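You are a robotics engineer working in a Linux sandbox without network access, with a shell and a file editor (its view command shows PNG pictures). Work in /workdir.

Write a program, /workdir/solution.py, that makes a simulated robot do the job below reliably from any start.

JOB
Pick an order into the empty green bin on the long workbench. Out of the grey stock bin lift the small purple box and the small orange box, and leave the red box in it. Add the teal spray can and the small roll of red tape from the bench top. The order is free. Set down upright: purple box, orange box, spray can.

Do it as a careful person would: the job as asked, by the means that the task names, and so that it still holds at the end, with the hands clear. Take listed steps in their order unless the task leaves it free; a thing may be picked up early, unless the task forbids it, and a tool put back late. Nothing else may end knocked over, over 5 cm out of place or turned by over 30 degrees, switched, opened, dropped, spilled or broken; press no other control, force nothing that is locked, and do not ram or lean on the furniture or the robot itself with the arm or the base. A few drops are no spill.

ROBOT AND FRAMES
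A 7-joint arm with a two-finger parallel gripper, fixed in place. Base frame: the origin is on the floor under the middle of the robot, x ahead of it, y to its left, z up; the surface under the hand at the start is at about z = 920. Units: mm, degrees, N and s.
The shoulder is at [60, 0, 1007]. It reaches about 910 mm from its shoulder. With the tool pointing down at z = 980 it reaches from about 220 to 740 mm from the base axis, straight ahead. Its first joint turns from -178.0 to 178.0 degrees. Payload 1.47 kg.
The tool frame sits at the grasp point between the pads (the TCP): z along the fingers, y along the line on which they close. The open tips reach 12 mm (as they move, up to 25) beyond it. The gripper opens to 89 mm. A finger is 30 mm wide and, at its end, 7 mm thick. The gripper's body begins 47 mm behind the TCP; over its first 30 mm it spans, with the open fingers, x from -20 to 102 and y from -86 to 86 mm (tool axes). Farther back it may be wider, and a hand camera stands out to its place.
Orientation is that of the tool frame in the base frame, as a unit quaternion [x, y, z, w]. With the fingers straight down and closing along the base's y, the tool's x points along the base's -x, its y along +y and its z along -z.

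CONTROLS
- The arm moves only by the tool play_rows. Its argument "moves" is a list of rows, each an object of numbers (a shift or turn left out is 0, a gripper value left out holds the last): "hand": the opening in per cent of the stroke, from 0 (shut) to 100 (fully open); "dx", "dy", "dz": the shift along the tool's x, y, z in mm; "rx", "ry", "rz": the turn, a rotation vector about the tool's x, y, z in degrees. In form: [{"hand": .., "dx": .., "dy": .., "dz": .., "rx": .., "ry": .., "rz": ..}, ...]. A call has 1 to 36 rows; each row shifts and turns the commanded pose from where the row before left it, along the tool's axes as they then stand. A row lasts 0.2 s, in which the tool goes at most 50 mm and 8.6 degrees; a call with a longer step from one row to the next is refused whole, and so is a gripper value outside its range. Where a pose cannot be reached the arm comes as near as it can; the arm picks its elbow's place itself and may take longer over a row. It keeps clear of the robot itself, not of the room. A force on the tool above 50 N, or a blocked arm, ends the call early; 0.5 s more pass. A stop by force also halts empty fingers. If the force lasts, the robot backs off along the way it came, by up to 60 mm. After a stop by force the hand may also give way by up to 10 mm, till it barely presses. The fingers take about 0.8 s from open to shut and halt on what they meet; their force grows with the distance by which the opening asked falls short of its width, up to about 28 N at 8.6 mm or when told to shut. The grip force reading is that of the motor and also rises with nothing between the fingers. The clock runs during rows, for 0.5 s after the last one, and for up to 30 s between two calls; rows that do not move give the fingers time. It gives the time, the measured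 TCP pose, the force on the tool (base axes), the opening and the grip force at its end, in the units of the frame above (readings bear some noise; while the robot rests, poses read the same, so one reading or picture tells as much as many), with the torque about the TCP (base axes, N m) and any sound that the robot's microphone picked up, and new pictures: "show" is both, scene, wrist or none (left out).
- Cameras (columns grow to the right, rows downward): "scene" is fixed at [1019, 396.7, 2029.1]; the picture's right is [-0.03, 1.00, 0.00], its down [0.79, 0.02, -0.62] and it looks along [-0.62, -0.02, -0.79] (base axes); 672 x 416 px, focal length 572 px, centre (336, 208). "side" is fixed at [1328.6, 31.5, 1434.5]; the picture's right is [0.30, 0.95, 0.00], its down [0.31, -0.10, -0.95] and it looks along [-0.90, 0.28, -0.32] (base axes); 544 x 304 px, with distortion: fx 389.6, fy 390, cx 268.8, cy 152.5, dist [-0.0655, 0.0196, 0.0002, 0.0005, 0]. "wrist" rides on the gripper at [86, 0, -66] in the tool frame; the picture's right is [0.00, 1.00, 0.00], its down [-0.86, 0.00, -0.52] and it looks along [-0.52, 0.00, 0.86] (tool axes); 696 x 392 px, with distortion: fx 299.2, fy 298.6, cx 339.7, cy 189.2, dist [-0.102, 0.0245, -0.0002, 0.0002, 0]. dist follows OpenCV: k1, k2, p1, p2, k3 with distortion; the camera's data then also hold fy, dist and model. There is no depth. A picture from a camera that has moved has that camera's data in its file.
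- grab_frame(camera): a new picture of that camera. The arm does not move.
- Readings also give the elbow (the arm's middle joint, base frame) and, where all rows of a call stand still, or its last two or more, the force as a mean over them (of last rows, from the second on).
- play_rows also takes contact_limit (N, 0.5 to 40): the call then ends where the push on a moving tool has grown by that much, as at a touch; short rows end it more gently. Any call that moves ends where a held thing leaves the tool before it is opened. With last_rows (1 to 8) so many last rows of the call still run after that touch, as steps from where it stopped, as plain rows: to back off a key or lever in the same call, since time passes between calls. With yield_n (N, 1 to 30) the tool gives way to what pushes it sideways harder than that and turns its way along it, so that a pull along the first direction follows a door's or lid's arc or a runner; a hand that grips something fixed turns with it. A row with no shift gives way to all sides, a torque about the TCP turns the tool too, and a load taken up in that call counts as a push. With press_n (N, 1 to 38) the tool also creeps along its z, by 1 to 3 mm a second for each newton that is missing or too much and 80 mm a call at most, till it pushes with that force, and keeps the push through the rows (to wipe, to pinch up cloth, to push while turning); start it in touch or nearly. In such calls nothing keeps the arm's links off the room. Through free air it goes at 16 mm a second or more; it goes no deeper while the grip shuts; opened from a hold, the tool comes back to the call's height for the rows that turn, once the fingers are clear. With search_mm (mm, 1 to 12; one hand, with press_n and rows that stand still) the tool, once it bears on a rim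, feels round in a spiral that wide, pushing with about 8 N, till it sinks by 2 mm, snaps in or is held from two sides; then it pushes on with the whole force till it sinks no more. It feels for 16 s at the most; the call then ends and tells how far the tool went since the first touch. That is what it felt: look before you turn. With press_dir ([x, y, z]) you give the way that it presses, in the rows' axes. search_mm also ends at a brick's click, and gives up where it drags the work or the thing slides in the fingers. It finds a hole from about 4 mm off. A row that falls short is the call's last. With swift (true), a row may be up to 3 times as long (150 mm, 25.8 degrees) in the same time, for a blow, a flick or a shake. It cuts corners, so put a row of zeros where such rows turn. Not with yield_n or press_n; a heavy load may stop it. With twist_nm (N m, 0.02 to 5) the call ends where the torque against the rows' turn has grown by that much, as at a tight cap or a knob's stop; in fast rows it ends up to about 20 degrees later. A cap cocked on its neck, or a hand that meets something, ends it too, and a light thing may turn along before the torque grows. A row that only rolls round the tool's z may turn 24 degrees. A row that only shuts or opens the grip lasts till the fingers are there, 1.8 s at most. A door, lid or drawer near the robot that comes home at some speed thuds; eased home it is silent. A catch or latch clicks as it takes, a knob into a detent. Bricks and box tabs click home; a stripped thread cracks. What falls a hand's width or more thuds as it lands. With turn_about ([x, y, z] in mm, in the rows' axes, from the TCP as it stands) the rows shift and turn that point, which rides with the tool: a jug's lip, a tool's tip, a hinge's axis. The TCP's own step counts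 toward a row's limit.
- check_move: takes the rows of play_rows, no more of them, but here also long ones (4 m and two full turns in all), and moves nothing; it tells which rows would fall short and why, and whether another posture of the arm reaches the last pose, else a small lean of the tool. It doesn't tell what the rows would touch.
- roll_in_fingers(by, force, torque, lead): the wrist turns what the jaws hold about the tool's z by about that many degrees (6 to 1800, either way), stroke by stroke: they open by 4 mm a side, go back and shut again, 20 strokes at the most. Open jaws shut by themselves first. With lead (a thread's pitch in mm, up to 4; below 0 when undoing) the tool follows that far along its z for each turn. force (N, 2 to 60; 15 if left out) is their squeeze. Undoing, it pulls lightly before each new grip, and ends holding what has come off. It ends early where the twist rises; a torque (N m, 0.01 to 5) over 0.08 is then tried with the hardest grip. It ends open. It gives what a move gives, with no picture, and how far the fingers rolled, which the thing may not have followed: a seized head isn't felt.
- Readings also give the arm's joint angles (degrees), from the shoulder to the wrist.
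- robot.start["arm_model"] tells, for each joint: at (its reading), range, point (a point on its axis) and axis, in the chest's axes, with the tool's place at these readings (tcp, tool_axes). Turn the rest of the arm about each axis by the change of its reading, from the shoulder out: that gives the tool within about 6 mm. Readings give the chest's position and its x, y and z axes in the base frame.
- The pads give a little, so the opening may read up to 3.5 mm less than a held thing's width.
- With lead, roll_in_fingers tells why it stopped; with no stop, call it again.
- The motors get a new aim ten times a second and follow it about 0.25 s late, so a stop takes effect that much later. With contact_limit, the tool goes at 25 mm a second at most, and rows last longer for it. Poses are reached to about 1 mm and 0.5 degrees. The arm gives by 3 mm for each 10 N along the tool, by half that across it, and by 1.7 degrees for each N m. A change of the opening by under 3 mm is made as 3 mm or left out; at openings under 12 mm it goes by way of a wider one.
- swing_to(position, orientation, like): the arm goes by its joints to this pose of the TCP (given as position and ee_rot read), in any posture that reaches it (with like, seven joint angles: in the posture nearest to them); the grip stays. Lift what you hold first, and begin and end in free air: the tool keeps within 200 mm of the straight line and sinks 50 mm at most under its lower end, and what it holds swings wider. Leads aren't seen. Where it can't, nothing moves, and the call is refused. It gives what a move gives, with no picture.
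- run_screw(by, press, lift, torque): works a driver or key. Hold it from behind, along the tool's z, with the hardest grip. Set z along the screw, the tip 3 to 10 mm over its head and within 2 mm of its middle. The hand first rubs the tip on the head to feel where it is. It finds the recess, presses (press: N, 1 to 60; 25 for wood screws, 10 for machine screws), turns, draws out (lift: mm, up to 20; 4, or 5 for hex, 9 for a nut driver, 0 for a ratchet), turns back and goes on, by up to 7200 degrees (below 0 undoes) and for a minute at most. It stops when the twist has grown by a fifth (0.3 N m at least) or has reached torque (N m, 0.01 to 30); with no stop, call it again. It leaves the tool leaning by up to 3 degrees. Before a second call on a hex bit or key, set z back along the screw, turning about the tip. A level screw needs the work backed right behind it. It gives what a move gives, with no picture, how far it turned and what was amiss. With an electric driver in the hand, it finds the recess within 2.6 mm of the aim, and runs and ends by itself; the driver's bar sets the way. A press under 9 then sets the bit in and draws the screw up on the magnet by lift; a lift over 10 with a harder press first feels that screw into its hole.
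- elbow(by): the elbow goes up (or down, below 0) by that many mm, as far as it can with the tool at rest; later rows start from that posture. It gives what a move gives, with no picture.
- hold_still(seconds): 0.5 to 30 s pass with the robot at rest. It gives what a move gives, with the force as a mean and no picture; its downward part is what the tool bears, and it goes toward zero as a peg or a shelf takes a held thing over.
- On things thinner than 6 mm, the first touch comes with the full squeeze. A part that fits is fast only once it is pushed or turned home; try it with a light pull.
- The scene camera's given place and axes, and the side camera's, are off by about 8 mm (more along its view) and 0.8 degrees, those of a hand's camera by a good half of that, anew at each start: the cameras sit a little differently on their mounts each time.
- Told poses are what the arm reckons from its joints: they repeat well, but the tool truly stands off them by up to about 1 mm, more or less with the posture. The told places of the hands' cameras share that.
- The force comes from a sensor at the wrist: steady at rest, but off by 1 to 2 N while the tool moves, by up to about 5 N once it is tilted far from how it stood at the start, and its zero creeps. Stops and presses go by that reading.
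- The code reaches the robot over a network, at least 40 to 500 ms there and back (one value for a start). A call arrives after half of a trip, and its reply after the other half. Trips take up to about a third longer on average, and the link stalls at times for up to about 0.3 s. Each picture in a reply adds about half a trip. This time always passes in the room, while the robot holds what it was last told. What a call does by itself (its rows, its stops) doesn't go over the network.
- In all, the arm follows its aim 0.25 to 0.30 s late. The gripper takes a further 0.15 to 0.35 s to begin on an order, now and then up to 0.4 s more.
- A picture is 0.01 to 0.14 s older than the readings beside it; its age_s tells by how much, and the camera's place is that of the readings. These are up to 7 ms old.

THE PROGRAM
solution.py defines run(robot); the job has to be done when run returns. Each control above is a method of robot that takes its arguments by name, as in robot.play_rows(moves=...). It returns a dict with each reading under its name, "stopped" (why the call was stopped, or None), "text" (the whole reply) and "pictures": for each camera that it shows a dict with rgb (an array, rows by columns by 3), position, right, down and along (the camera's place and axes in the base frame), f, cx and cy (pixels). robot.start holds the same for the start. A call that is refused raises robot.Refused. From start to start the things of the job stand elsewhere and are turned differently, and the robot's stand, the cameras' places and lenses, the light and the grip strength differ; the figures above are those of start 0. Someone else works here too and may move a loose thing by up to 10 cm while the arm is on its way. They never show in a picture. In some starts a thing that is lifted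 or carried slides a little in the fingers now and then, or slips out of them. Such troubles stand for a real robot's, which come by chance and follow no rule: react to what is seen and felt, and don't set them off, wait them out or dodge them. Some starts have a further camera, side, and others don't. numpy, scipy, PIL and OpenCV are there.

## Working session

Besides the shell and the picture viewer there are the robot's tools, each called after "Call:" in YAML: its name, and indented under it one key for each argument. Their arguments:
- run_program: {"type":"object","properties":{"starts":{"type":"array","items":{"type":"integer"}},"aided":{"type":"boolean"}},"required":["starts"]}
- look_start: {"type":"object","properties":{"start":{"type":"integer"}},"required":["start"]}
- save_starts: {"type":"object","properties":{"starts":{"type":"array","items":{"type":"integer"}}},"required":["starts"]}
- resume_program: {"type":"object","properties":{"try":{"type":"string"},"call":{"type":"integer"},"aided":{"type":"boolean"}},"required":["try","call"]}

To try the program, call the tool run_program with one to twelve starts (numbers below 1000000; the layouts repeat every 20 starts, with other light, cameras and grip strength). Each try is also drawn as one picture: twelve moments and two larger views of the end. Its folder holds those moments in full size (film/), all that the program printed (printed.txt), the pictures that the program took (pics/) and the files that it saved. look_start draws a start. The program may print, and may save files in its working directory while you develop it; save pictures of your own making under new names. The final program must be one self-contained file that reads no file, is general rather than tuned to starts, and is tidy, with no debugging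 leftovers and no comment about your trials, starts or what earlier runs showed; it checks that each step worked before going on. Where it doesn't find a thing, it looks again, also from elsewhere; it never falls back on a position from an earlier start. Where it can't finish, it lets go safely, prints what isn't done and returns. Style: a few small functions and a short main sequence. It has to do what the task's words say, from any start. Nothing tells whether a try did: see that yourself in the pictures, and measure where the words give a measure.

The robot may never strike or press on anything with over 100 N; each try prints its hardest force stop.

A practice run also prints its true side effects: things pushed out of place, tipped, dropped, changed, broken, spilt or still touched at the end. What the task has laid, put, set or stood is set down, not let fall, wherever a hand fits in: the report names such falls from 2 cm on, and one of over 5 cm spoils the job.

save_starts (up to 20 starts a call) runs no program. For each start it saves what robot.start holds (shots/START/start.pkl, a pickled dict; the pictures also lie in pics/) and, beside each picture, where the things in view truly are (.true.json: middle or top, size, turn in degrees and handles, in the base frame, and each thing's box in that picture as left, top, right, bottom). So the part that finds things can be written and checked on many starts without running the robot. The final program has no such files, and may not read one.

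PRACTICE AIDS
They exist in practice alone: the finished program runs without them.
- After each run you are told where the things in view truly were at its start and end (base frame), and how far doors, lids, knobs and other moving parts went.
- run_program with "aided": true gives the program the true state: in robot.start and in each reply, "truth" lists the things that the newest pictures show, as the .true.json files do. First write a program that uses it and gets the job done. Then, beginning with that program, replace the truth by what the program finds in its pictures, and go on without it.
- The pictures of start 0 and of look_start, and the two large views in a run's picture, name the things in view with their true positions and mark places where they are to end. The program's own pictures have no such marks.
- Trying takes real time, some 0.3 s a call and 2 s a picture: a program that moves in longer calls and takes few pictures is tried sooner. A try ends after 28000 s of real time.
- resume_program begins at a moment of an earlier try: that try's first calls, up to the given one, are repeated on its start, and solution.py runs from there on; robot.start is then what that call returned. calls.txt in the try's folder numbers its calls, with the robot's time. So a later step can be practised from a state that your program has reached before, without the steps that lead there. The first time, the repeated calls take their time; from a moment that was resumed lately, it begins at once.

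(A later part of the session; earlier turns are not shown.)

```bash
cd /workdir; sed -n 800,1180p solution.py
```

```text
                if turns == 1:  # it is easiest to stand up with its top away from the robot
                    way += abs(wrap(direction(axes(poses) @ load.axes[:, 2]) - bearing(poses))) / 4
                options.append(np.c_[poses, price + costs[k.astype(int)] + way])
        options = np.vstack([np.zeros((0, 6)), *options])
        options = options[(options[:, 5] < worst) & ~fouls_arm(options[:, :5], load)]
        return ranked(options[:, :5], options[:, 5], lambda poses: self.risk(poses, *sweeps))


# ---------------------------------------------------------------- moving and looking

class Setback(Exception):
    """A step did not work out."""


class Arm:
    """The robot's controls, in terms of tool poses."""

    def __init__(self, robot):
        self.robot, self.reply, self.load = robot, robot.start, None

    @property
    def pose(self):
        _, closing, fingers = Rotation.from_quat(self.reply["ee_rot"]).as_matrix().T
        heading = direction(closing) + 90
        return np.r_[self.reply["position"], heading, np.degrees(np.arctan2(fingers @ level(heading), -fingers[2]))]

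    def is_holding(self, load):
        return abs(self.reply["gripper_width"] - grip_width(load)) < 8

    def rows(self, poses):
        places = np.vstack([self.reply["position"], poses[:, :3]])
        turns = Rotation.from_matrix([Rotation.from_quat(self.reply["ee_rot"]).as_matrix(), *axes(poses)])
        back = turns[:-1].inv()
        steps = np.c_[back.apply(np.diff(places, axis=0)), (back * turns[1:]).as_rotvec(degrees=True)]
        return [dict(zip(("dx", "dy", "dz", "rx", "ry", "rz"), map(float, step))) for step in steps]

    def call(self, control, **arguments):
        try:
            return getattr(self.robot, control)(**arguments)
        except self.robot.Refused as refusal:
            raise Setback(str(refusal)) from refusal

    def can_follow(self, *legs):
        poses = np.vstack(legs)
        some = poses[np.linspace(0, len(poses) - 1, min(len(poses), 36)).round().astype(int)]
        return "would fall short" not in self.call("check_move", moves=self.rows(some))["text"]

    def follow(self, poses, **guard):
        """Moves through the poses. With a contact limit it may stop at a touch, and tells whether it did."""
        for part in np.array_split(poses, len(poses) // 35 + 1):
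            self.reply = self.call("play_rows", moves=self.rows(part) + [{"dx": 0.0}], **guard)
            if self.load and self.reply["gripper_width"] < grip_width(self.load) - 8:
                raise Setback("it slipped out of the hand")
            if self.reply["stopped"] and "contact_limit" in guard:
                return True
            if self.reply["stopped"] or apart(self.pose, part[-1]) > 15:
                raise Setback(self.reply["stopped"] or "the arm fell short")
        return False

    def grip(self, width):
        self.reply = self.call("play_rows", moves=[{"hand": min(width / OPENING, 1) * 100.0}, {"dx": 0.0}])

    def picture(self, camera="wrist"):
        return self.call("grab_frame", camera=camera)["pictures"][camera]


class Scout(Arm):
    """The arm, with what it has seen of the bench."""

    def __init__(self, robot):
        super().__init__(robot)
        self.bench, self.glances, self.lost = Bench(), [], set()
        self.mount, self.cast = np.zeros(6), np.ones(3)

    def view(self):
        return View(self.picture(), self.mount, self.cast, self.bench.bins())

    def route(self, goal, hover, *further):
        """The best way to a height over the goal that the arm can follow, and on through further poses."""
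        ways = self.bench.routes(self.pose, goal, hover, self.load)
        return next((legs for legs in ways if self.can_follow(*legs, *further)), None)

    def travel(self, legs):
        if not legs:
            raise Setback("there is no way there")
        for leg in legs:
            if apart(leg[-1], self.pose) > 2:
                self.follow(leg)
            sag = forearm(self.pose)[-1, 2] - self.reply["elbow"][2]
            if sag > 35 or forearm(legs[-1][-1])[-1, 2] < RIM + 120:
                self.reply = self.call("elbow", by=200)

    def look_at(self, spot, twist=0, farthest=540, steps=np.zeros((0, 3))):
        """Views of a spot on the bench from high above, and from these steps aside (in the tool's axes)."""
        twists = np.arange(-60, 91, 30)
        poses = np.array([viewpoint(np.r_[spot[:2], BENCH], t, farthest) for t in twists])
        gaps = self.bench.gaps(poses, hand_balls(OPENING))
        for pose in poses[np.argsort(abs(twists - twist) / 6 - np.minimum(gaps, 40))]:
            stops = within_reach(pose + np.c_[steps @ axes(pose).T, np.zeros((len(steps), 2))])
            if legs := self.route(pose, 0, stops):
                self.travel(legs)
                views = [self.view()]
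                for stop in stops:
                    self.follow(between(self.pose, stop))
                    views.append(self.view())
                return views
        raise Setback("there is no way to a viewpoint")

    def survey(self):
        """Glances along the bench, and works out from that how the hand's camera is mounted and shows colours."""
        pictures = [self.picture()]
        for angle, twist in ((85, -30), (45, 0), (0, 60)):
            with suppress(Setback):
                pictures.append(self.look_at(station(angle), twist)[0].picture)
        self.mount, self.cast = calibrate(pictures), colour_cast(pictures)
        self.glances = [View(picture, self.mount, self.cast) for picture in pictures]

    def likely_spots(self, name):
        """Yields where a thing was last, where any camera seems to show it, and then spots all along the bench."""
        if name in self.bench.things:
            yield self.bench.things[name].centre
        fixed = [self.picture(camera) for camera in self.robot.start["pictures"] if camera != "wrist"]
        views = self.glances + [View(picture, cast=colour_cast([picture])) for picture in fixed]
        found = [find([view], name, rests(name)[:3]) for view in views]
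        yield from (t.centre for t in sorted(filter(None, found), key=lambda t: -t.score) if t.score > 0.3)
        yield from map(station, range(-50, 111, 40))

    def scan(self, spot, name):
        """Takes in the clutter round a spot, this thing, and those not yet known; tells whether it saw this one."""
        steps = 35 * np.array([[0, 1, 0], [0, -1, 0], [-0.86, 0, -0.52], [0.86, 0, 0.52]])
        views = self.look_at(spot, 0, 400 if name == "spray can" else 540, steps)
        known = self.bench.things
        wanted = [other for other in KINDS if other == name or other not in known]
        found = [recognise(views, other, other in known and other in ORDER) for other in wanted]
        found = [t for t in found if t and (t.name == name or np.linalg.norm((t.centre - spot)[:2]) < 180)]
        self.bench.update(found, stereo_points(views))
        return any(thing.name == name for thing in found)

    def seek(self, name):
        """Scans one likely spot after the other for a thing; tells whether it found it."""
        tried = []
        for spot in self.likely_spots(name):
            if 200 < radius(spot) < 1000 and all(np.linalg.norm((spot - old)[:2]) > 100 for old in tried):
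                tried.append(spot)
                with suppress(Setback):
                    if self.scan(spot, name):
                        self.lost.discard(name)
                        return True
        self.lost.add(name)
        return False

    def refresh(self, view):
        """Brings up to date what lies near the middle of this view; returns the names of what it shows clearly."""
        middle = view.on_plane(view.lens[:2, 2], BENCH)[0]
        near = [thing for thing in self.bench.things.values() if np.linalg.norm((thing.centre - middle)[:2]) < 200]
        seen = [track(view, thing) for thing in near if not (self.load and thing.name == self.load.name)]
        seen = [thing for thing in seen if thing and thing.score > 0.5]
        self.bench.update(seen)
        return [thing.name for thing in seen]

    def review(self, name):
        """Looks at a thing from above, and seeks it if it is not clearly where it was; tells whether it saw it."""
        last = self.bench.things.get(name)
        with suppress(Setback):
            seen = last and name not in self.lost and name in self.refresh(self.look_at(last.centre)[0])
            if seen and np.linalg.norm(self.bench.things[name].centre - last.centre) < 10:
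                return True
        return self.seek(name)


# ---------------------------------------------------------------- handling

class Picker(Scout):
    """Takes things to the green bin."""

    def __init__(self, robot):
        super().__init__(robot)
        self.placed, self.missed_at, self.as_gripped = set(), [], None

    def choose_grasp(self, thing):
        """The grasp that, with the place it leads to, costs least, and the cost of the easiest grasp."""
        best, easiest, worst, tried = None, np.inf, 150, set()
        for cost, grasp in self.bench.grasps(thing):
            load = thing.in_hand(grasp)
            hold = tuple(np.r_[load.centre / 10, load.axes[:, 2] * 20, grasp[4]].round())
            if cost > worst - 1:
                break
            if hold not in tried:
                more, _ = next(self.bench.places(load, grasp, worst - cost), (np.inf, None))
                if cost + more < worst:
                    if not self.route(grasp, 100, grasp):
                        continue
                    best, easiest, worst = grasp, min(easiest, cost), cost + more
                tried.add(hold)
        return best, easiest

    def close_look(self, thing):
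        """The thing as seen from close by; as last scanned if it is hidden, or was missed here and found again."""
        view = self.view()
        if view.hides(thing.centre + UP * thing.height / 2, thing.name):
            return thing
        seen = track(view, thing)
        if seen or any(np.linalg.norm(thing.centre - spot) < 10 for spot in self.missed_at):
            return seen or thing
        self.missed_at.append(thing.centre)
        self.lost.add(thing.name)
        raise Setback("it is no longer there")

    def approach(self, thing, pose, width):
        """Goes down to a pose on a thing, correcting it by two close looks; returns the thing as seen last."""
        top = thing.centre[2] + thing.height / 2
        entry = max(top + 25 - pose[2], 0)
        self.grip(width)
        self.travel(self.route(pose, entry + 60))
        for height in (entry + 5, 0):
            seen = self.close_look(thing)
            self.bench.update([seen])
            if seen.distance(thing.balls()[:, :3]).max() > 9:
                raise Setback("it has moved")
            pose, thing = pose + np.r_[seen.centre - thing.centre, 0, 0], seen
            self.lower(pose, height, top)
        return thing

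    def lower(self, pose, height, top):
        """Lowers the hand to a height over the pose. Where a finger lands on a thing's top, it steps that way."""
        closing = axes(pose)[:, 1]
        for _ in range(4):
            untouched = np.array(self.reply["moment"])
            if not self.follow(climb(pose, self.pose[2] - pose[2], height, 4), contact_limit=5):
                return
            step = np.r_[2.5 * closing, 0, 0] * np.sign((self.reply["moment"] - untouched) @ np.cross(closing, UP))
            self.follow(climb(self.pose, 0, 4))
            if self.pose[2] < top + 2:
                return
            self.follow(between(self.pose, raised(self.pose + step, 2)))
            pose = pose + step
        raise Setback("the hand touched something on its way down")

    def drag(self, thing, worst):
        """Slides a thing under the fingertips to where a grasp costs less; tells whether there was a way to."""
        for pose, shift in self.bench.drags(thing, worst):
            if self.route(pose, 100, pose, pose + np.r_[shift, 0, 0]):
                thing = self.approach(thing, raised(pose, 6), PRESS_WIDTH)
                if not self.follow(climb(self.pose, 0, -20, 2), contact_limit=4):
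                    raise Setback("the fingertips did not find it")
                steps = np.linspace(self.pose, self.pose + np.r_[shift, 0, 0], 34)[1:]
                self.follow(steps, press_n=12, press_dir=[float(v) for v in -axes(pose)[2]])
                self.bench.update([replace(thing, centre=thing.centre + shift)])
                return True
        return False

    def pick(self, thing, grasp):
        width = open_width(thing.in_hand(grasp))
        load = self.approach(thing, grasp, width).in_hand(self.pose).squared(1)
        unloaded = self.reply["force"][2]
        self.grip(0)
        if not self.is_holding(load):
            self.grip(width)
            self.lost.add(thing.name)
            raise Setback("the grip missed")
        self.load = self.as_gripped = replace(load, centre=load.centre * [1, 0, 1])
        self.placed.discard(thing.name)
        self.follow(climb(self.pose, 0, 25, 8))
        if unloaded - self.reply["force"][2] > 7:
            raise Setback("it is caught on something")
        if self.check_load(self.view()) > 12:
            raise Setback("it slid in the fingers")

    def check_load(self, view):
        """Sees, and tells, how far the load has slid since it was gripped."""
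        thing = self.as_gripped.carried(self.pose)
        drop = slide(view, thing, self.pose)
        self.load = replace(thing, centre=thing.centre - drop * UP).in_hand(self.pose)
        return drop

    def set_down(self, place):
        """Lowers the load and lets go if it touches down as low as it should; tells whether it did."""
        self.follow(between(self.pose, raised(place, HOVER)))
        touched = (self.follow(climb(place, HOVER, 20, 5), contact_limit=8)
                   or self.follow(climb(place, 20, -40, 2), contact_limit=5))
        expected = self.load.carried(place).centre
        if self.pose[2] > place[2] + 8:
            self.check_load(self.view())
        early = self.load.carried(self.pose).centre[2] - expected[2]
        if not touched or early > (12 if self.bench.in_bin(expected) else 35):
            self.follow(climb(place, self.pose[2] - place[2], HOVER))
            return False
        (self.placed if self.bench.in_bin(expected) else self.bench.parked).add(self.load.name)
        self.release()
        return True

    def release(self):
        load, self.load = self.load, None
        thing = load.carried(self.pose)
        self.bench.update([replace(thing, centre=np.r_[thing.centre[:2], BENCH + thing.height / 2])])
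        self.grip(open_width(load))

    def deliver(self):
        """Carries the load over its place, looks, and sets it down there; after two misses, on the bench top."""
        misses = 0
        for _ in range(8):
            for _, place in itertools.islice(self.bench.places(self.load, self.pose, bin_allowed=misses < 2), 12):
                if legs := self.route(place, HOVER, place):
                    break
            else:
                break
            if apart(self.pose, raised(place, HOVER)) > 30:
                self.travel(legs)
            elif self.set_down(place):
                if misses:
                    self.review("green bin")
                return
            else:
                misses += 1
            view = self.view()
            self.check_load(view)
            self.refresh(view)
        raise Setback("it could not be set down")

    def let_go(self, origin):
        """After a setback: puts the load back where it was taken, unless it has fallen."""
        self.lost.add(self.load.name)
        if self.is_holding(self.load):
            with suppress(Setback):
                if apart(self.pose, origin) > 45:
                    self.travel(self.route(origin, HOVER))
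                    self.follow(climb(origin, HOVER, 40, 5), contact_limit=8)
            with suppress(Setback):
                self.follow(climb(self.pose, 0, BENCH + 25 - self.pose[2], 3), contact_limit=5)
        self.release()

    def move_on(self, thing):
        """Takes a thing one step nearer to standing in the green bin; tells whether there was a way to."""
        grasp, cost = self.choose_grasp(thing)
        if cost > 30 and thing.height < 100 and self.drag(thing, cost - 10):
            return True
        if grasp is None:
            self.lost.add(thing.name)
            return False
        try:
            self.pick(thing, grasp)
            self.deliver()
        finally:
            if self.load:
                self.let_go(grasp)
        return True

    def is_done(self, name):
        return name in self.placed - self.lost and any(
            thing.name == name and not turns_needed(thing.shape, thing.axes[2]) for thing in self.bench.contents())

    def bring(self, name):
        """Works on a thing until it is seen to stand in the green bin."""
        for _ in range(9):
            try:
                if not self.review(name) or self.is_done(name) or not self.move_on(self.bench.things[name]):
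                    return
            except Setback as setback:
                print(f"{name}: {setback}")


def station(angle):
    return np.r_[SHOULDER[:2] + 480 * level(angle)[:2], BENCH]


def run(robot):
    picker = Picker(robot)
    picker.survey()
    for name in ("green bin", "red box", *ORDER):
        if name not in picker.bench.things:
            picker.seek(name)
    if "green bin" in picker.bench.things:
        for name in 2 * ORDER:  # the second round checks that it all still holds
            picker.bring(name)
        with suppress(Setback):
            picker.look_at(picker.bench.things["green bin"].centre)
    for name in ORDER:
        if not picker.is_done(name):
            print(f"Not done: the {name} has not been set down in the green bin.")
```

Call:
run_program:
  starts: [260,261,263,264,265,266,267,268,269,270,271,272]
  aided: false

```text
start 260: the program ran to its end; ended at 335 s after 211 calls; force stops 0; side effects: none; picture: runs/043_start260/film.png
truly, at the start (base frame, mm): rivets box middle [134.0, 601.0, 965.0], turned -135.0 degrees; green parts bin top [340.0, 282.0, 923.0], turned -124.0 degrees; wall anchors box middle [35.0, 700.0, 965.0], turned -135.0 degrees; starting fluid spray can middle [555.0, 486.0, 1020.0], turned 88.0 degrees; electrical tape roll middle [307.0, 575.0, 929.0], turned -69.0 degrees; parts bin middle [340.0, 282.0, 980.0], turned -124.0 degrees
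truly, at the end (base frame, mm): rivets box middle [263.0, 291.0, 965.0], turned -124.0 degrees; green parts bin top [340.0, 282.0, 923.0], turned -124.0 degrees; wall anchors box middle [378.0, 212.0, 965.0], turned -124.0 degrees; starting fluid spray can middle [368.0, 319.0, 1023.0], turned 86.0 degrees; electrical tape roll middle [325.0, 258.0, 932.0], turned -23.0 degrees; parts bin middle [340.0, 282.0, 980.0], turned -124.0 degrees

start 261: the program ran to its end; ended at 524 s after 307 calls; force stops 0; side effects: none; picture: runs/043_start261/film.png
truly, at the start (base frame, mm): rivets box middle [170.0, 495.0, 965.0], turned -135.0 degrees; green parts bin top [428.0, 355.0, 923.0], turned -136.0 degrees; wall anchors box middle [71.0, 594.0, 965.0], turned -135.0 degrees; starting fluid spray can middle [590.0, 424.0, 1020.0], turned 26.0 degrees; electrical tape roll middle [49.0, 431.0, 929.0], turned -32.0 degrees; parts bin middle [428.0, 355.0, 980.0], turned -136.0 degrees
truly, at the end (base frame, mm): rivets box middle [353.0, 383.0, 965.0], turned -136.0 degrees; green parts bin top [428.0, 355.0, 923.0], turned -136.0 degrees; wall anchors box middle [451.0, 283.0, 965.0], turned -136.0 degrees; starting fluid spray can middle [464.0, 389.0, 1023.0], turned 30.0 degrees; electrical tape roll middle [408.0, 339.0, 932.0], turned -100.0 degrees; parts bin middle [428.0, 355.0, 980.0], turned -136.0 degrees; duct tape roll middle [423.0, 706.0, 1211.0], turned -45.0 degrees; friction tape roll middle [455.0, 738.0, 1211.0], turned -45.0 degrees
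tape: it has moved
tape: it slipped out of the hand
tape: it slipped out of the hand
tape: it slipped out of the hand

start 263: the program ran to its end; ended at 375 s after 215 calls; force stops 0; side effects: none; picture: runs/043_start263/film.png
truly, at the start (base frame, mm): rivets box middle [134.0, 601.0, 965.0], turned -135.0 degrees; green parts bin top [389.0, 361.0, 923.0], turned -135.0 degrees; wall anchors box middle [35.0, 700.0, 965.0], turned -135.0 degrees; starting fluid spray can middle [431.0, 533.0, 1020.0], turned -129.0 degrees; electrical tape roll middle [150.0, 424.0, 929.0], turned 56.0 degrees; parts bin middle [389.0, 361.0, 980.0], turned -135.0 degrees
truly, at the end (base frame, mm): rivets box middle [412.0, 288.0, 965.0], turned -134.0 degrees; green parts bin top [389.0, 361.0, 923.0], turned -135.0 degrees; wall anchors box middle [313.0, 388.0, 965.0], turned -134.0 degrees; starting fluid spray can middle [423.0, 395.0, 1023.0], turned -139.0 degrees; electrical tape roll middle [371.0, 346.0, 932.0], turned 54.0 degrees; parts bin middle [389.0, 361.0, 980.0], turned -135.0 degrees

start 264: the program ran to its end; ended at 376 s after 215 calls; force stops 0; side effects: none; picture: runs/043_start264/film.png
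truly, at the start (base frame, mm): rivets box middle [99.0, 566.0, 965.0], turned -135.0 degrees; green parts bin top [353.0, 260.0, 923.0], turned -40.0 degrees; wall anchors box middle [0.0, 665.0, 965.0], turned -135.0 degrees; starting fluid spray can middle [432.0, 504.0, 1020.0], turned 130.0 degrees; electrical tape roll middle [-12.0, 474.0, 929.0], turned 29.0 degrees; parts bin middle [353.0, 260.0, 980.0], turned -40.0 degrees; parts bin middle [78.0, 643.0, 980.0], turned -135.0 degrees; roofing nails box middle [113.0, 679.0, 965.0], turned -135.0 degrees
truly, at the end (base frame, mm): rivets box middle [289.0, 205.0, 965.0], turned -130.0 degrees; green parts bin top [353.0, 260.0, 923.0], turned -40.0 degrees; wall anchors box middle [401.0, 336.0, 965.0], turned -131.0 degrees; starting fluid spray can middle [391.0, 228.0, 1023.0], turned 111.0 degrees; electrical tape roll middle [339.0, 275.0, 932.0], turned -65.0 degrees; parts bin middle [353.0, 260.0, 980.0], turned -40.0 degrees

start 265: the program ran to its end; ended at 376 s after 214 calls; force stops 0; side effects: none; picture: runs/043_start265/film.png
truly, at the start (base frame, mm): rivets box middle [420.0, 230.0, 965.0], turned 180.0 degrees; green parts bin top [371.0, -269.0, 923.0], turned -179.0 degrees; wall anchors box middle [420.0, 370.0, 965.0], turned 180.0 degrees; starting fluid spray can middle [640.0, -55.0, 1020.0], turned -141.0 degrees; electrical tape roll middle [282.0, 83.0, 929.0], turned -138.0 degrees; parts bin middle [460.0, 300.0, 980.0], turned 180.0 degrees; roofing nails box middle [510.0, 300.0, 965.0], turned 180.0 degrees
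truly, at the end (base frame, mm): rivets box middle [335.0, -200.0, 965.0], turned -179.0 degrees; green parts bin top [371.0, -269.0, 923.0], turned -179.0 degrees; wall anchors box middle [336.0, -340.0, 965.0], turned -179.0 degrees; starting fluid spray can middle [419.0, -269.0, 1023.0], turned -164.0 degrees; electrical tape roll middle [348.0, -269.0, 932.0], turned 158.0 degrees; parts bin middle [371.0, -269.0, 980.0], turned -179.0 degrees

start 266: the program ran to its end; ended at 561 s after 316 calls; force stops 0; side effects: none; picture: runs/043_start266/film.png
truly, at the start (base frame, mm): rivets box middle [170.0, 495.0, 965.0], turned -135.0 degrees; green parts bin top [378.0, 169.0, 923.0], turned -133.0 degrees; wall anchors box middle [71.0, 594.0, 965.0], turned -135.0 degrees; starting fluid spray can middle [778.0, 549.0, 1020.0], turned -85.0 degrees; electrical tape roll middle [296.0, 419.0, 929.0], turned 173.0 degrees; parts bin middle [378.0, 169.0, 980.0], turned -133.0 degrees; parts bin middle [148.0, 573.0, 980.0], turned -135.0 degrees; duct tape roll middle [423.0, 706.0, 1211.0], turned -45.0 degrees; roofing nails box middle [184.0, 608.0, 965.0], turned -135.0 degrees; friction tape roll middle [455.0, 738.0, 1211.0], turned -45.0 degrees
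truly, at the end (base frame, mm): rivets box middle [309.0, 218.0, 965.0], turned 137.0 degrees; green parts bin top [378.0, 169.0, 923.0], turned -133.0 degrees; wall anchors box middle [405.0, 95.0, 965.0], turned -133.0 degrees; starting fluid spray can middle [412.0, 206.0, 1023.0], turned -50.0 degrees; electrical tape roll middle [361.0, 149.0, 932.0], turned 144.0 degrees; parts bin middle [378.0, 169.0, 980.0], turned -133.0 degrees
tape: it slipped out of the hand
tape: it has moved
purple box: it slipped out of the hand
purple box: it slipped out of the hand

start 267: the program ran to its end; ended at 371 s after 210 calls; force stops 0; side effects: none; picture: runs/043_start267/film.png
truly, at the start (base frame, mm): rivets box middle [134.0, 601.0, 965.0], turned -135.0 degrees; green parts bin top [406.0, 262.0, 923.0], turned 44.0 degrees; wall anchors box middle [35.0, 700.0, 965.0], turned -135.0 degrees; starting fluid spray can middle [574.0, 472.0, 1020.0], turned 54.0 degrees; electrical tape roll middle [312.0, 530.0, 929.0], turned 36.0 degrees; parts bin middle [406.0, 262.0, 980.0], turned 44.0 degrees
truly, at the end (base frame, mm): rivets box middle [332.0, 287.0, 965.0], turned -137.0 degrees; green parts bin top [406.0, 262.0, 923.0], turned 44.0 degrees; wall anchors box middle [429.0, 186.0, 965.0], turned -136.0 degrees; starting fluid spray can middle [440.0, 294.0, 1023.0], turned 55.0 degrees; electrical tape roll middle [388.0, 242.0, 932.0], turned 15.0 degrees; parts bin middle [406.0, 262.0, 980.0], turned 44.0 degrees

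start 268: the program ran to its end; ended at 387 s after 218 calls; force stops 0; side effects: none; picture: runs/043_start268/film.png
truly, at the start (base frame, mm): rivets box middle [170.0, 566.0, 965.0], turned -135.0 degrees; green parts bin top [468.0, 427.0, 923.0], turned 50.0 degrees; wall anchors box middle [71.0, 665.0, 965.0], turned -135.0 degrees; starting fluid spray can middle [734.0, 371.0, 1020.0], turned 57.0 degrees; electrical tape roll middle [175.0, 367.0, 929.0], turned 122.0 degrees; parts bin middle [148.0, 643.0, 980.0], turned -135.0 degrees; roofing nails box middle [184.0, 679.0, 965.0], turned -135.0 degrees
truly, at the end (base frame, mm): rivets box middle [392.0, 446.0, 965.0], turned -130.0 degrees; green parts bin top [468.0, 427.0, 923.0], turned 50.0 degrees; wall anchors box middle [500.0, 355.0, 965.0], turned -130.0 degrees; starting fluid spray can middle [499.0, 465.0, 1023.0], turned 78.0 degrees; electrical tape roll middle [452.0, 407.0, 932.0], turned 105.0 degrees; parts bin middle [468.0, 427.0, 980.0], turned 50.0 degrees; duct tape roll middle [423.0, 776.0, 1211.0], turned -45.0 degrees; marking spray can middle [746.0, 504.0, 1020.0], turned 39.0 degrees; friction tape roll middle [455.0, 809.0, 1211.0], turned -45.0 degrees

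start 269: the program ran to its end; ended at 436 s after 211 calls; force stops 0; side effects: none; picture: runs/043_start269/film.png
truly, at the start (base frame, mm): rivets box middle [134.0, 460.0, 965.0], turned -135.0 degrees; green parts bin top [368.0, 185.0, 923.0], turned 49.0 degrees; wall anchors box middle [35.0, 559.0, 965.0], turned -135.0 degrees; starting fluid spray can middle [549.0, 270.0, 1020.0], turned -40.0 degrees; electrical tape roll middle [278.0, 394.0, 929.0], turned -113.0 degrees; parts bin middle [113.0, 537.0, 980.0], turned -135.0 degrees; roofing nails box middle [148.0, 573.0, 965.0], turned -135.0 degrees
truly, at the end (base frame, mm): rivets box middle [293.0, 205.0, 965.0], turned -132.0 degrees; green parts bin top [368.0, 185.0, 923.0], turned 49.0 degrees; wall anchors box middle [398.0, 112.0, 965.0], turned -131.0 degrees; starting fluid spray can middle [401.0, 220.0, 1023.0], turned -35.0 degrees; electrical tape roll middle [352.0, 166.0, 932.0], turned -72.0 degrees; parts bin middle [368.0, 185.0, 980.0], turned 49.0 degrees

start 270: the program ran to its end; ended at 336 s after 214 calls; force stops 0; side effects: none; picture: runs/043_start270/film.png
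truly, at the start (base frame, mm): rivets box middle [99.0, 495.0, 965.0], turned -135.0 degrees; green parts bin top [381.0, 234.0, 923.0], turned 149.0 degrees; wall anchors box middle [0.0, 594.0, 965.0], turned -135.0 degrees; starting fluid spray can middle [466.0, 489.0, 1020.0], turned -24.0 degrees; electrical tape roll middle [-4.0, 420.0, 929.0], turned 139.0 degrees; parts bin middle [381.0, 234.0, 980.0], turned 149.0 degrees; parts bin middle [78.0, 573.0, 980.0], turned -135.0 degrees; roofing nails box middle [113.0, 608.0, 965.0], turned -135.0 degrees; duct tape roll middle [352.0, 706.0, 1211.0], turned -45.0 degrees
truly, at the end (base frame, mm): rivets box middle [315.0, 196.0, 965.0], turned 149.0 degrees; green parts bin top [381.0, 234.0, 923.0], turned 149.0 degrees; wall anchors box middle [414.0, 322.0, 965.0], turned -121.0 degrees; starting fluid spray can middle [421.0, 210.0, 1023.0], turned -46.0 degrees; electrical tape roll middle [362.0, 251.0, 932.0], turned -36.0 degrees; parts bin middle [381.0, 234.0, 980.0], turned 149.0 degrees

start 271: the program ran to its end; ended at 375 s after 214 calls; force stops 0; side effects: none; picture: runs/043_start271/film.png
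truly, at the start (base frame, mm): rivets box middle [99.0, 566.0, 965.0], turned -135.0 degrees; green parts bin top [406.0, 158.0, 923.0], turned -137.0 degrees; wall anchors box middle [0.0, 665.0, 965.0], turned -135.0 degrees; starting fluid spray can middle [462.0, 491.0, 1020.0], turned -5.0 degrees; electrical tape roll middle [105.0, 397.0, 929.0], turned 173.0 degrees; parts bin middle [406.0, 158.0, 980.0], turned -137.0 degrees; parts bin middle [78.0, 643.0, 980.0], turned -135.0 degrees; roofing nails box middle [113.0, 679.0, 965.0], turned -135.0 degrees
truly, at the end (base frame, mm): rivets box middle [332.0, 187.0, 965.0], turned -137.0 degrees; green parts bin top [406.0, 159.0, 923.0], turned -137.0 degrees; wall anchors box middle [427.0, 83.0, 965.0], turned -137.0 degrees; starting fluid spray can middle [442.0, 192.0, 1023.0], turned -28.0 degrees; electrical tape roll middle [386.0, 141.0, 932.0], turned 132.0 degrees; parts bin middle [406.0, 159.0, 980.0], turned -137.0 degrees

start 272: the program ran to its end; ended at 337 s after 212 calls; force stops 0; side effects: none; picture: runs/043_start272/film.png
truly, at the start (base frame, mm): rivets box middle [134.0, 530.0, 965.0], turned -135.0 degrees; green parts bin top [389.0, 290.0, 923.0], turned -135.0 degrees; wall anchors box middle [35.0, 629.0, 965.0], turned -135.0 degrees; starting fluid spray can middle [461.0, 516.0, 1020.0], turned 8.0 degrees; electrical tape roll middle [140.0, 363.0, 929.0], turned 60.0 degrees; parts bin middle [389.0, 290.0, 980.0], turned -135.0 degrees; flat file middle [739.0, 193.0, 930.0], turned -45.0 degrees
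truly, at the end (base frame, mm): rivets box middle [316.0, 316.0, 965.0], turned -135.0 degrees; green parts bin top [389.0, 290.0, 923.0], turned -135.0 degrees; wall anchors box middle [413.0, 216.0, 965.0], turned -136.0 degrees; starting fluid spray can middle [425.0, 324.0, 1023.0], turned 2.0 degrees; electrical tape roll middle [372.0, 272.0, 932.0], turned 22.0 degrees; parts bin middle [389.0, 290.0, 980.0], turned -135.0 degrees
```

View /workdir/runs/043_start266/film.png

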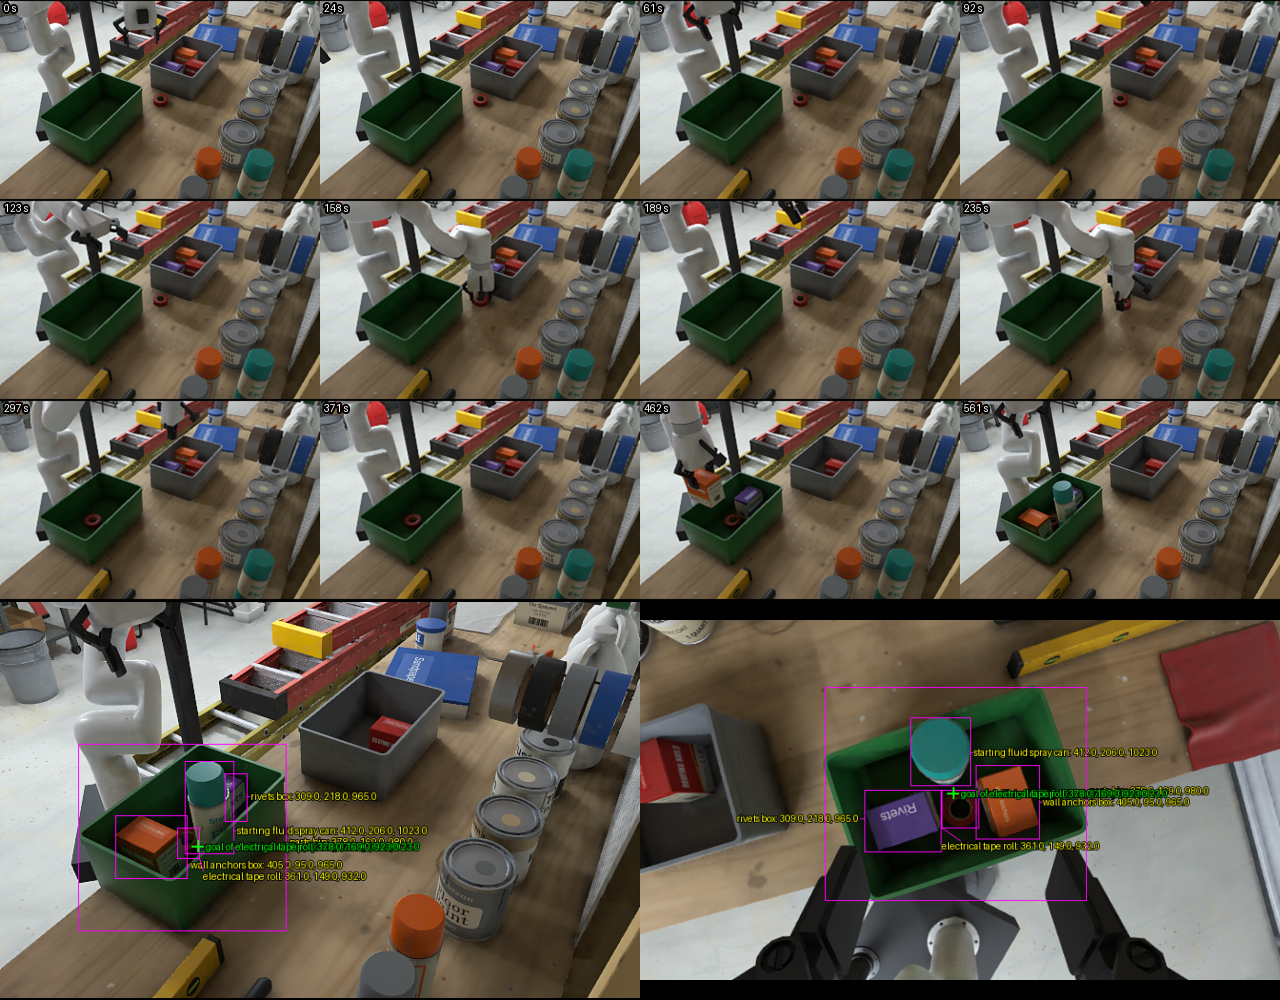

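View /workdir/runs/043_start261/film.png

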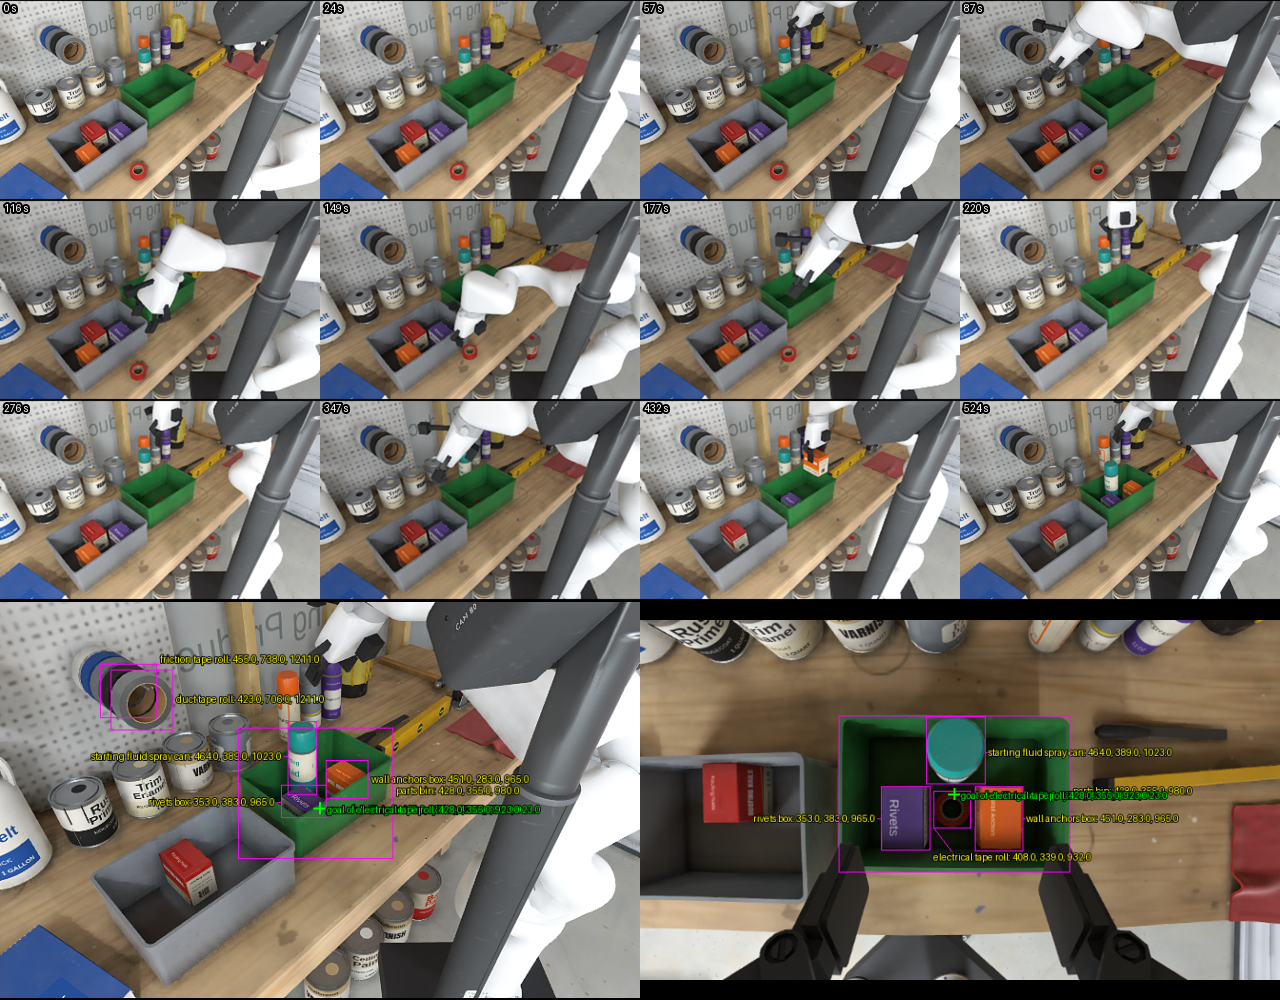

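Call:
run_program:
  starts: [273,274,275,276,277,278,279,280,281,282,283,284]
  aided: false

```text
start 273: the program ran to its end; ended at 425 s after 239 calls; force stops 0; side effects: none; picture: runs/044_start273/film.png
truly, at the start (base frame, mm): rivets box middle [170.0, 495.0, 965.0], turned -135.0 degrees; green parts bin top [483.0, 96.0, 923.0], turned 53.0 degrees; wall anchors box middle [71.0, 594.0, 965.0], turned -135.0 degrees; starting fluid spray can middle [452.0, 487.0, 1020.0], turned 157.0 degrees; electrical tape roll middle [303.0, 402.0, 929.0], turned 51.0 degrees; parts bin middle [483.0, 96.0, 980.0], turned 53.0 degrees; parts bin middle [148.0, 573.0, 980.0], turned -135.0 degrees; roofing nails box middle [184.0, 608.0, 965.0], turned -135.0 degrees; duct tape roll middle [423.0, 706.0, 1211.0], turned -45.0 degrees
truly, at the end (base frame, mm): rivets box middle [408.0, 149.0, 965.0], turned 143.0 degrees; green parts bin top [483.0, 96.0, 923.0], turned 53.0 degrees; wall anchors box middle [519.0, 25.0, 965.0], turned -127.0 degrees; starting fluid spray can middle [510.0, 136.0, 1023.0], turned 129.0 degrees; electrical tape roll middle [468.0, 74.0, 932.0], turned 23.0 degrees; parts bin middle [483.0, 96.0, 980.0], turned 53.0 degrees
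tape: it has moved
purple box: it slipped out of the hand

start 274: the program ran to its end; ended at 406 s after 218 calls; force stops 0; side effects: none; picture: runs/044_start274/film.png
truly, at the start (base frame, mm): rivets box middle [99.0, 495.0, 965.0], turned -135.0 degrees; green parts bin top [334.0, 275.0, 923.0], turned -61.0 degrees; wall anchors box middle [0.0, 594.0, 965.0], turned -135.0 degrees; starting fluid spray can middle [663.0, 301.0, 1020.0], turned -119.0 degrees; electrical tape roll middle [84.0, 316.0, 929.0], turned -35.0 degrees; parts bin middle [334.0, 275.0, 980.0], turned -61.0 degrees; duct tape roll middle [352.0, 706.0, 1211.0], turned -45.0 degrees; friction tape roll middle [385.0, 738.0, 1211.0], turned -45.0 degrees; roofing nails box middle [113.0, 608.0, 965.0], turned -135.0 degrees; parts bin middle [78.0, 573.0, 980.0], turned -135.0 degrees; quart floor paint can middle [553.0, 585.0, 981.0], turned 21.0 degrees; marking spray can middle [676.0, 434.0, 1020.0], turned 39.0 degrees; quart varnish can middle [465.0, 681.0, 981.0], turned -17.0 degrees; emery cloth roll middle [417.0, 771.0, 1211.0], turned -45.0 degrees
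truly, at the end (base frame, mm): rivets box middle [289.0, 212.0, 965.0], turned -61.0 degrees; green parts bin top [334.0, 275.0, 923.0], turned -61.0 degrees; wall anchors box middle [412.0, 282.0, 965.0], turned 119.0 degrees; starting fluid spray can middle [311.0, 316.0, 1023.0], turned -97.0 degrees; electrical tape roll middle [346.0, 255.0, 932.0], turned -61.0 degrees; parts bin middle [334.0, 275.0, 980.0], turned -61.0 degrees

start 275: the program ran to its end; ended at 335 s after 211 calls; force stops 0; side effects: none; picture: runs/044_start275/film.png
truly, at the start (base frame, mm): rivets box middle [205.0, 460.0, 965.0], turned -135.0 degrees; green parts bin top [489.0, 266.0, 923.0], turned 120.0 degrees; wall anchors box middle [106.0, 559.0, 965.0], turned -135.0 degrees; starting fluid spray can middle [720.0, 461.0, 1020.0], turned 68.0 degrees; electrical tape roll middle [206.0, 275.0, 929.0], turned 162.0 degrees; parts bin middle [489.0, 266.0, 980.0], turned 120.0 degrees
truly, at the end (base frame, mm): rivets box middle [413.0, 264.0, 965.0], turned -61.0 degrees; green parts bin top [489.0, 266.0, 923.0], turned 120.0 degrees; wall anchors box middle [533.0, 336.0, 965.0], turned 120.0 degrees; starting fluid spray can middle [512.0, 225.0, 1023.0], turned 65.0 degrees; electrical tape roll middle [478.0, 288.0, 932.0], turned 91.0 degrees; parts bin middle [489.0, 266.0, 980.0], turned 120.0 degrees; duct tape roll middle [458.0, 670.0, 1211.0], turned -45.0 degrees; marking spray can middle [782.0, 399.0, 1020.0], turned 39.0 degrees

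start 276: the program ran to its end; ended at 329 s after 215 calls; force stops 0; side effects: none; picture: runs/044_start276/film.png
truly, at the start (base frame, mm): rivets box middle [134.0, 460.0, 965.0], turned -135.0 degrees; green parts bin top [389.0, 219.0, 923.0], turned -135.0 degrees; wall anchors box middle [35.0, 559.0, 965.0], turned -135.0 degrees; starting fluid spray can middle [530.0, 354.0, 1020.0], turned 55.0 degrees; electrical tape roll middle [152.0, 235.0, 929.0], turned 45.0 degrees; parts bin middle [113.0, 537.0, 980.0], turned -135.0 degrees; roofing nails box middle [148.0, 573.0, 965.0], turned -135.0 degrees; duct tape roll middle [387.0, 670.0, 1211.0], turned -45.0 degrees; sandpaper box middle [-149.0, 780.0, 945.0], turned -31.0 degrees
truly, at the end (base frame, mm): rivets box middle [314.0, 244.0, 965.0], turned -135.0 degrees; green parts bin top [389.0, 219.0, 923.0], turned -135.0 degrees; wall anchors box middle [413.0, 145.0, 965.0], turned -135.0 degrees; starting fluid spray can middle [423.0, 253.0, 1023.0], turned 48.0 degrees; electrical tape roll middle [372.0, 202.0, 932.0], turned 6.0 degrees; parts bin middle [389.0, 219.0, 980.0], turned -135.0 degrees

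start 277: the program ran to its end; ended at 396 s after 211 calls; force stops 0; side effects: none; picture: runs/044_start277/film.png
truly, at the start (base frame, mm): rivets box middle [99.0, 566.0, 965.0], turned -135.0 degrees; green parts bin top [279.0, 349.0, 923.0], turned -46.0 degrees; wall anchors box middle [0.0, 665.0, 965.0], turned -135.0 degrees; starting fluid spray can middle [419.0, 544.0, 1020.0], turned -161.0 degrees; electrical tape roll middle [37.0, 423.0, 929.0], turned -126.0 degrees; parts bin middle [279.0, 349.0, 980.0], turned -46.0 degrees
truly, at the end (base frame, mm): rivets box middle [228.0, 279.0, 965.0], turned -136.0 degrees; green parts bin top [279.0, 349.0, 923.0], turned -46.0 degrees; wall anchors box middle [351.0, 394.0, 965.0], turned -136.0 degrees; starting fluid spray can middle [244.0, 384.0, 1023.0], turned -159.0 degrees; electrical tape roll middle [297.0, 330.0, 932.0], turned -136.0 degrees; parts bin middle [279.0, 349.0, 980.0], turned -46.0 degrees

start 278: the program ran to its end; ended at 483 s after 268 calls; force stops 0; side effects: none; picture: runs/044_start278/film.png
truly, at the start (base frame, mm): rivets box middle [134.0, 530.0, 965.0], turned -135.0 degrees; green parts bin top [392.0, 262.0, 923.0], turned 154.0 degrees; wall anchors box middle [35.0, 629.0, 965.0], turned -135.0 degrees; starting fluid spray can middle [632.0, 423.0, 1020.0], turned 133.0 degrees; electrical tape roll middle [195.0, 396.0, 929.0], turned -168.0 degrees; parts bin middle [113.0, 608.0, 980.0], turned -135.0 degrees; roofing nails box middle [148.0, 643.0, 965.0], turned -135.0 degrees
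truly, at the end (base frame, mm): rivets box middle [392.0, 342.0, 965.0], turned 155.0 degrees; green parts bin top [393.0, 262.0, 923.0], turned 154.0 degrees; wall anchors box middle [331.0, 215.0, 965.0], turned 155.0 degrees; starting fluid spray can middle [435.0, 240.0, 1023.0], turned 133.0 degrees; electrical tape roll middle [369.0, 275.0, 932.0], turned -70.0 degrees; parts bin middle [393.0, 262.0, 980.0], turned 154.0 degrees
tape: it slipped out of the hand
tape: it slipped out of the hand

start 279: the program ran to its end; ended at 305 s after 196 calls; force stops 0; side effects: none; picture: runs/044_start279/film.png
truly, at the start (base frame, mm): rivets box middle [134.0, 601.0, 965.0], turned -135.0 degrees; green parts bin top [349.0, 377.0, 923.0], turned -40.0 degrees; wall anchors box middle [35.0, 700.0, 965.0], turned -135.0 degrees; starting fluid spray can middle [633.0, 472.0, 1020.0], turned 50.0 degrees; electrical tape roll middle [244.0, 494.0, 929.0], turned 136.0 degrees; parts bin middle [349.0, 377.0, 980.0], turned -40.0 degrees; parts bin middle [113.0, 679.0, 980.0], turned -135.0 degrees; roofing nails box middle [148.0, 714.0, 965.0], turned -135.0 degrees; duct tape roll middle [387.0, 812.0, 1211.0], turned -45.0 degrees
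truly, at the end (base frame, mm): rivets box middle [367.0, 454.0, 965.0], turned 140.0 degrees; green parts bin top [349.0, 377.0, 923.0], turned -40.0 degrees; wall anchors box middle [283.0, 322.0, 965.0], turned -131.0 degrees; starting fluid spray can middle [387.0, 345.0, 1023.0], turned 62.0 degrees; electrical tape roll middle [326.0, 396.0, 932.0], turned 153.0 degrees; parts bin middle [349.0, 377.0, 980.0], turned -40.0 degrees

start 280: the program ran to its end; ended at 371 s after 214 calls; force stops 0; side effects: none; picture: runs/044_start280/film.png
truly, at the start (base frame, mm): rivets box middle [134.0, 601.0, 965.0], turned -135.0 degrees; green parts bin top [340.0, 282.0, 923.0], turned -124.0 degrees; wall anchors box middle [35.0, 700.0, 965.0], turned -135.0 degrees; starting fluid spray can middle [555.0, 486.0, 1020.0], turned 88.0 degrees; electrical tape roll middle [308.0, 575.0, 929.0], turned -69.0 degrees; parts bin middle [340.0, 282.0, 980.0], turned -124.0 degrees
truly, at the end (base frame, mm): rivets box middle [262.0, 293.0, 965.0], turned -124.0 degrees; green parts bin top [340.0, 282.0, 923.0], turned -124.0 degrees; wall anchors box middle [379.0, 214.0, 965.0], turned -123.0 degrees; starting fluid spray can middle [367.0, 322.0, 1023.0], turned 85.0 degrees; electrical tape roll middle [325.0, 260.0, 932.0], turned -37.0 degrees; parts bin middle [340.0, 282.0, 980.0], turned -124.0 degrees

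start 281: the program ran to its end; ended at 567 s after 317 calls; force stops 0; side effects: none; picture: runs/044_start281/film.png
truly, at the start (base frame, mm): rivets box middle [170.0, 495.0, 965.0], turned -135.0 degrees; green parts bin top [428.0, 355.0, 923.0], turned -136.0 degrees; wall anchors box middle [71.0, 594.0, 965.0], turned -135.0 degrees; starting fluid spray can middle [590.0, 424.0, 1020.0], turned 26.0 degrees; electrical tape roll middle [49.0, 431.0, 929.0], turned -32.0 degrees; parts bin middle [148.0, 573.0, 980.0], turned -135.0 degrees; roofing nails box middle [184.0, 608.0, 965.0], turned -135.0 degrees; duct tape roll middle [423.0, 706.0, 1211.0], turned -45.0 degrees; parts bin middle [428.0, 355.0, 980.0], turned -136.0 degrees
truly, at the end (base frame, mm): rivets box middle [351.0, 382.0, 965.0], turned -136.0 degrees; green parts bin top [426.0, 359.0, 923.0], turned -136.0 degrees; wall anchors box middle [450.0, 284.0, 965.0], turned -136.0 degrees; starting fluid spray can middle [461.0, 392.0, 1023.0], turned 31.0 degrees; electrical tape roll middle [408.0, 338.0, 932.0], turned -152.0 degrees; parts bin middle [426.0, 359.0, 980.0], turned -136.0 degrees; duct tape roll middle [423.0, 706.0, 1211.0], turned -45.0 degrees; friction tape roll middle [455.0, 738.0, 1211.0], turned -45.0 degrees
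tape: it slipped out of the hand
tape: it slipped out of the hand
purple box: it slipped out of the hand
orange box: it slipped out of the hand

start 282: the program ran to its end; ended at 830 s after 512 calls; force stops 0; side effects: none; picture: runs/044_start282/film.png
truly, at the start (base frame, mm): rivets box middle [99.0, 495.0, 965.0], turned -135.0 degrees; green parts bin top [435.0, 94.0, 923.0], turned 40.0 degrees; wall anchors box middle [0.0, 594.0, 965.0], turned -135.0 degrees; starting fluid spray can middle [659.0, 561.0, 953.0], turned 148.0 degrees; electrical tape roll middle [163.0, 349.0, 929.0], turned -123.0 degrees; parts bin middle [78.0, 573.0, 980.0], turned -135.0 degrees; roofing nails box middle [113.0, 608.0, 965.0], turned -135.0 degrees; duct tape roll middle [352.0, 706.0, 1211.0], turned -45.0 degrees; friction tape roll middle [385.0, 738.0, 1211.0], turned -45.0 degrees
truly, at the end (base frame, mm): rivets box middle [373.0, 114.0, 965.0], turned -143.0 degrees; green parts bin top [444.0, 81.0, 923.0], turned 37.0 degrees; wall anchors box middle [460.0, 5.0, 965.0], turned -142.0 degrees; starting fluid spray can middle [484.0, 110.0, 1023.0], turned -12.0 degrees; electrical tape roll middle [423.0, 61.0, 932.0], turned 176.0 degrees; parts bin middle [444.0, 81.0, 980.0], turned 37.0 degrees; spirit level middle [692.0, 54.0, 946.0], turned -41.0 degrees
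spray can: it slipped out of the hand
spray can: it slid in the fingers
spray can: it slid in the fingers
spray can: it slipped out of the hand
spray can: it slipped out of the hand
spray can: it slipped out of the hand
spray can: it slipped out of the hand

start 283: the program ran to its end; ended at 318 s after 201 calls; force stops 0; side effects: none; picture: runs/044_start283/film.png
truly, at the start (base frame, mm): rivets box middle [134.0, 601.0, 965.0], turned -135.0 degrees; green parts bin top [389.0, 361.0, 923.0], turned -135.0 degrees; wall anchors box middle [35.0, 700.0, 965.0], turned -135.0 degrees; starting fluid spray can middle [431.0, 533.0, 1020.0], turned -129.0 degrees; electrical tape roll middle [150.0, 424.0, 929.0], turned 56.0 degrees; parts bin middle [389.0, 361.0, 980.0], turned -135.0 degrees
truly, at the end (base frame, mm): rivets box middle [314.0, 387.0, 965.0], turned -135.0 degrees; green parts bin top [389.0, 361.0, 923.0], turned -135.0 degrees; wall anchors box middle [413.0, 289.0, 965.0], turned -134.0 degrees; starting fluid spray can middle [425.0, 395.0, 1023.0], turned -139.0 degrees; electrical tape roll middle [370.0, 343.0, 932.0], turned 58.0 degrees; parts bin middle [389.0, 361.0, 980.0], turned -135.0 degrees

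start 284: the program ran to its end; ended at 334 s after 214 calls; force stops 0; side effects: none; picture: runs/044_start284/film.png
truly, at the start (base frame, mm): rivets box middle [99.0, 566.0, 965.0], turned -135.0 degrees; green parts bin top [353.0, 260.0, 923.0], turned -40.0 degrees; wall anchors box middle [0.0, 665.0, 965.0], turned -135.0 degrees; starting fluid spray can middle [432.0, 504.0, 1020.0], turned 130.0 degrees; electrical tape roll middle [-12.0, 474.0, 929.0], turned 29.0 degrees; parts bin middle [78.0, 643.0, 980.0], turned -135.0 degrees; roofing nails box middle [113.0, 679.0, 965.0], turned -135.0 degrees; parts bin middle [353.0, 260.0, 980.0], turned -40.0 degrees
truly, at the end (base frame, mm): rivets box middle [290.0, 205.0, 965.0], turned -130.0 degrees; green parts bin top [353.0, 260.0, 923.0], turned -40.0 degrees; wall anchors box middle [370.0, 337.0, 965.0], turned 140.0 degrees; starting fluid spray can middle [391.0, 229.0, 1023.0], turned 111.0 degrees; electrical tape roll middle [339.0, 276.0, 932.0], turned -65.0 degrees; parts bin middle [353.0, 260.0, 980.0], turned -40.0 degrees
```

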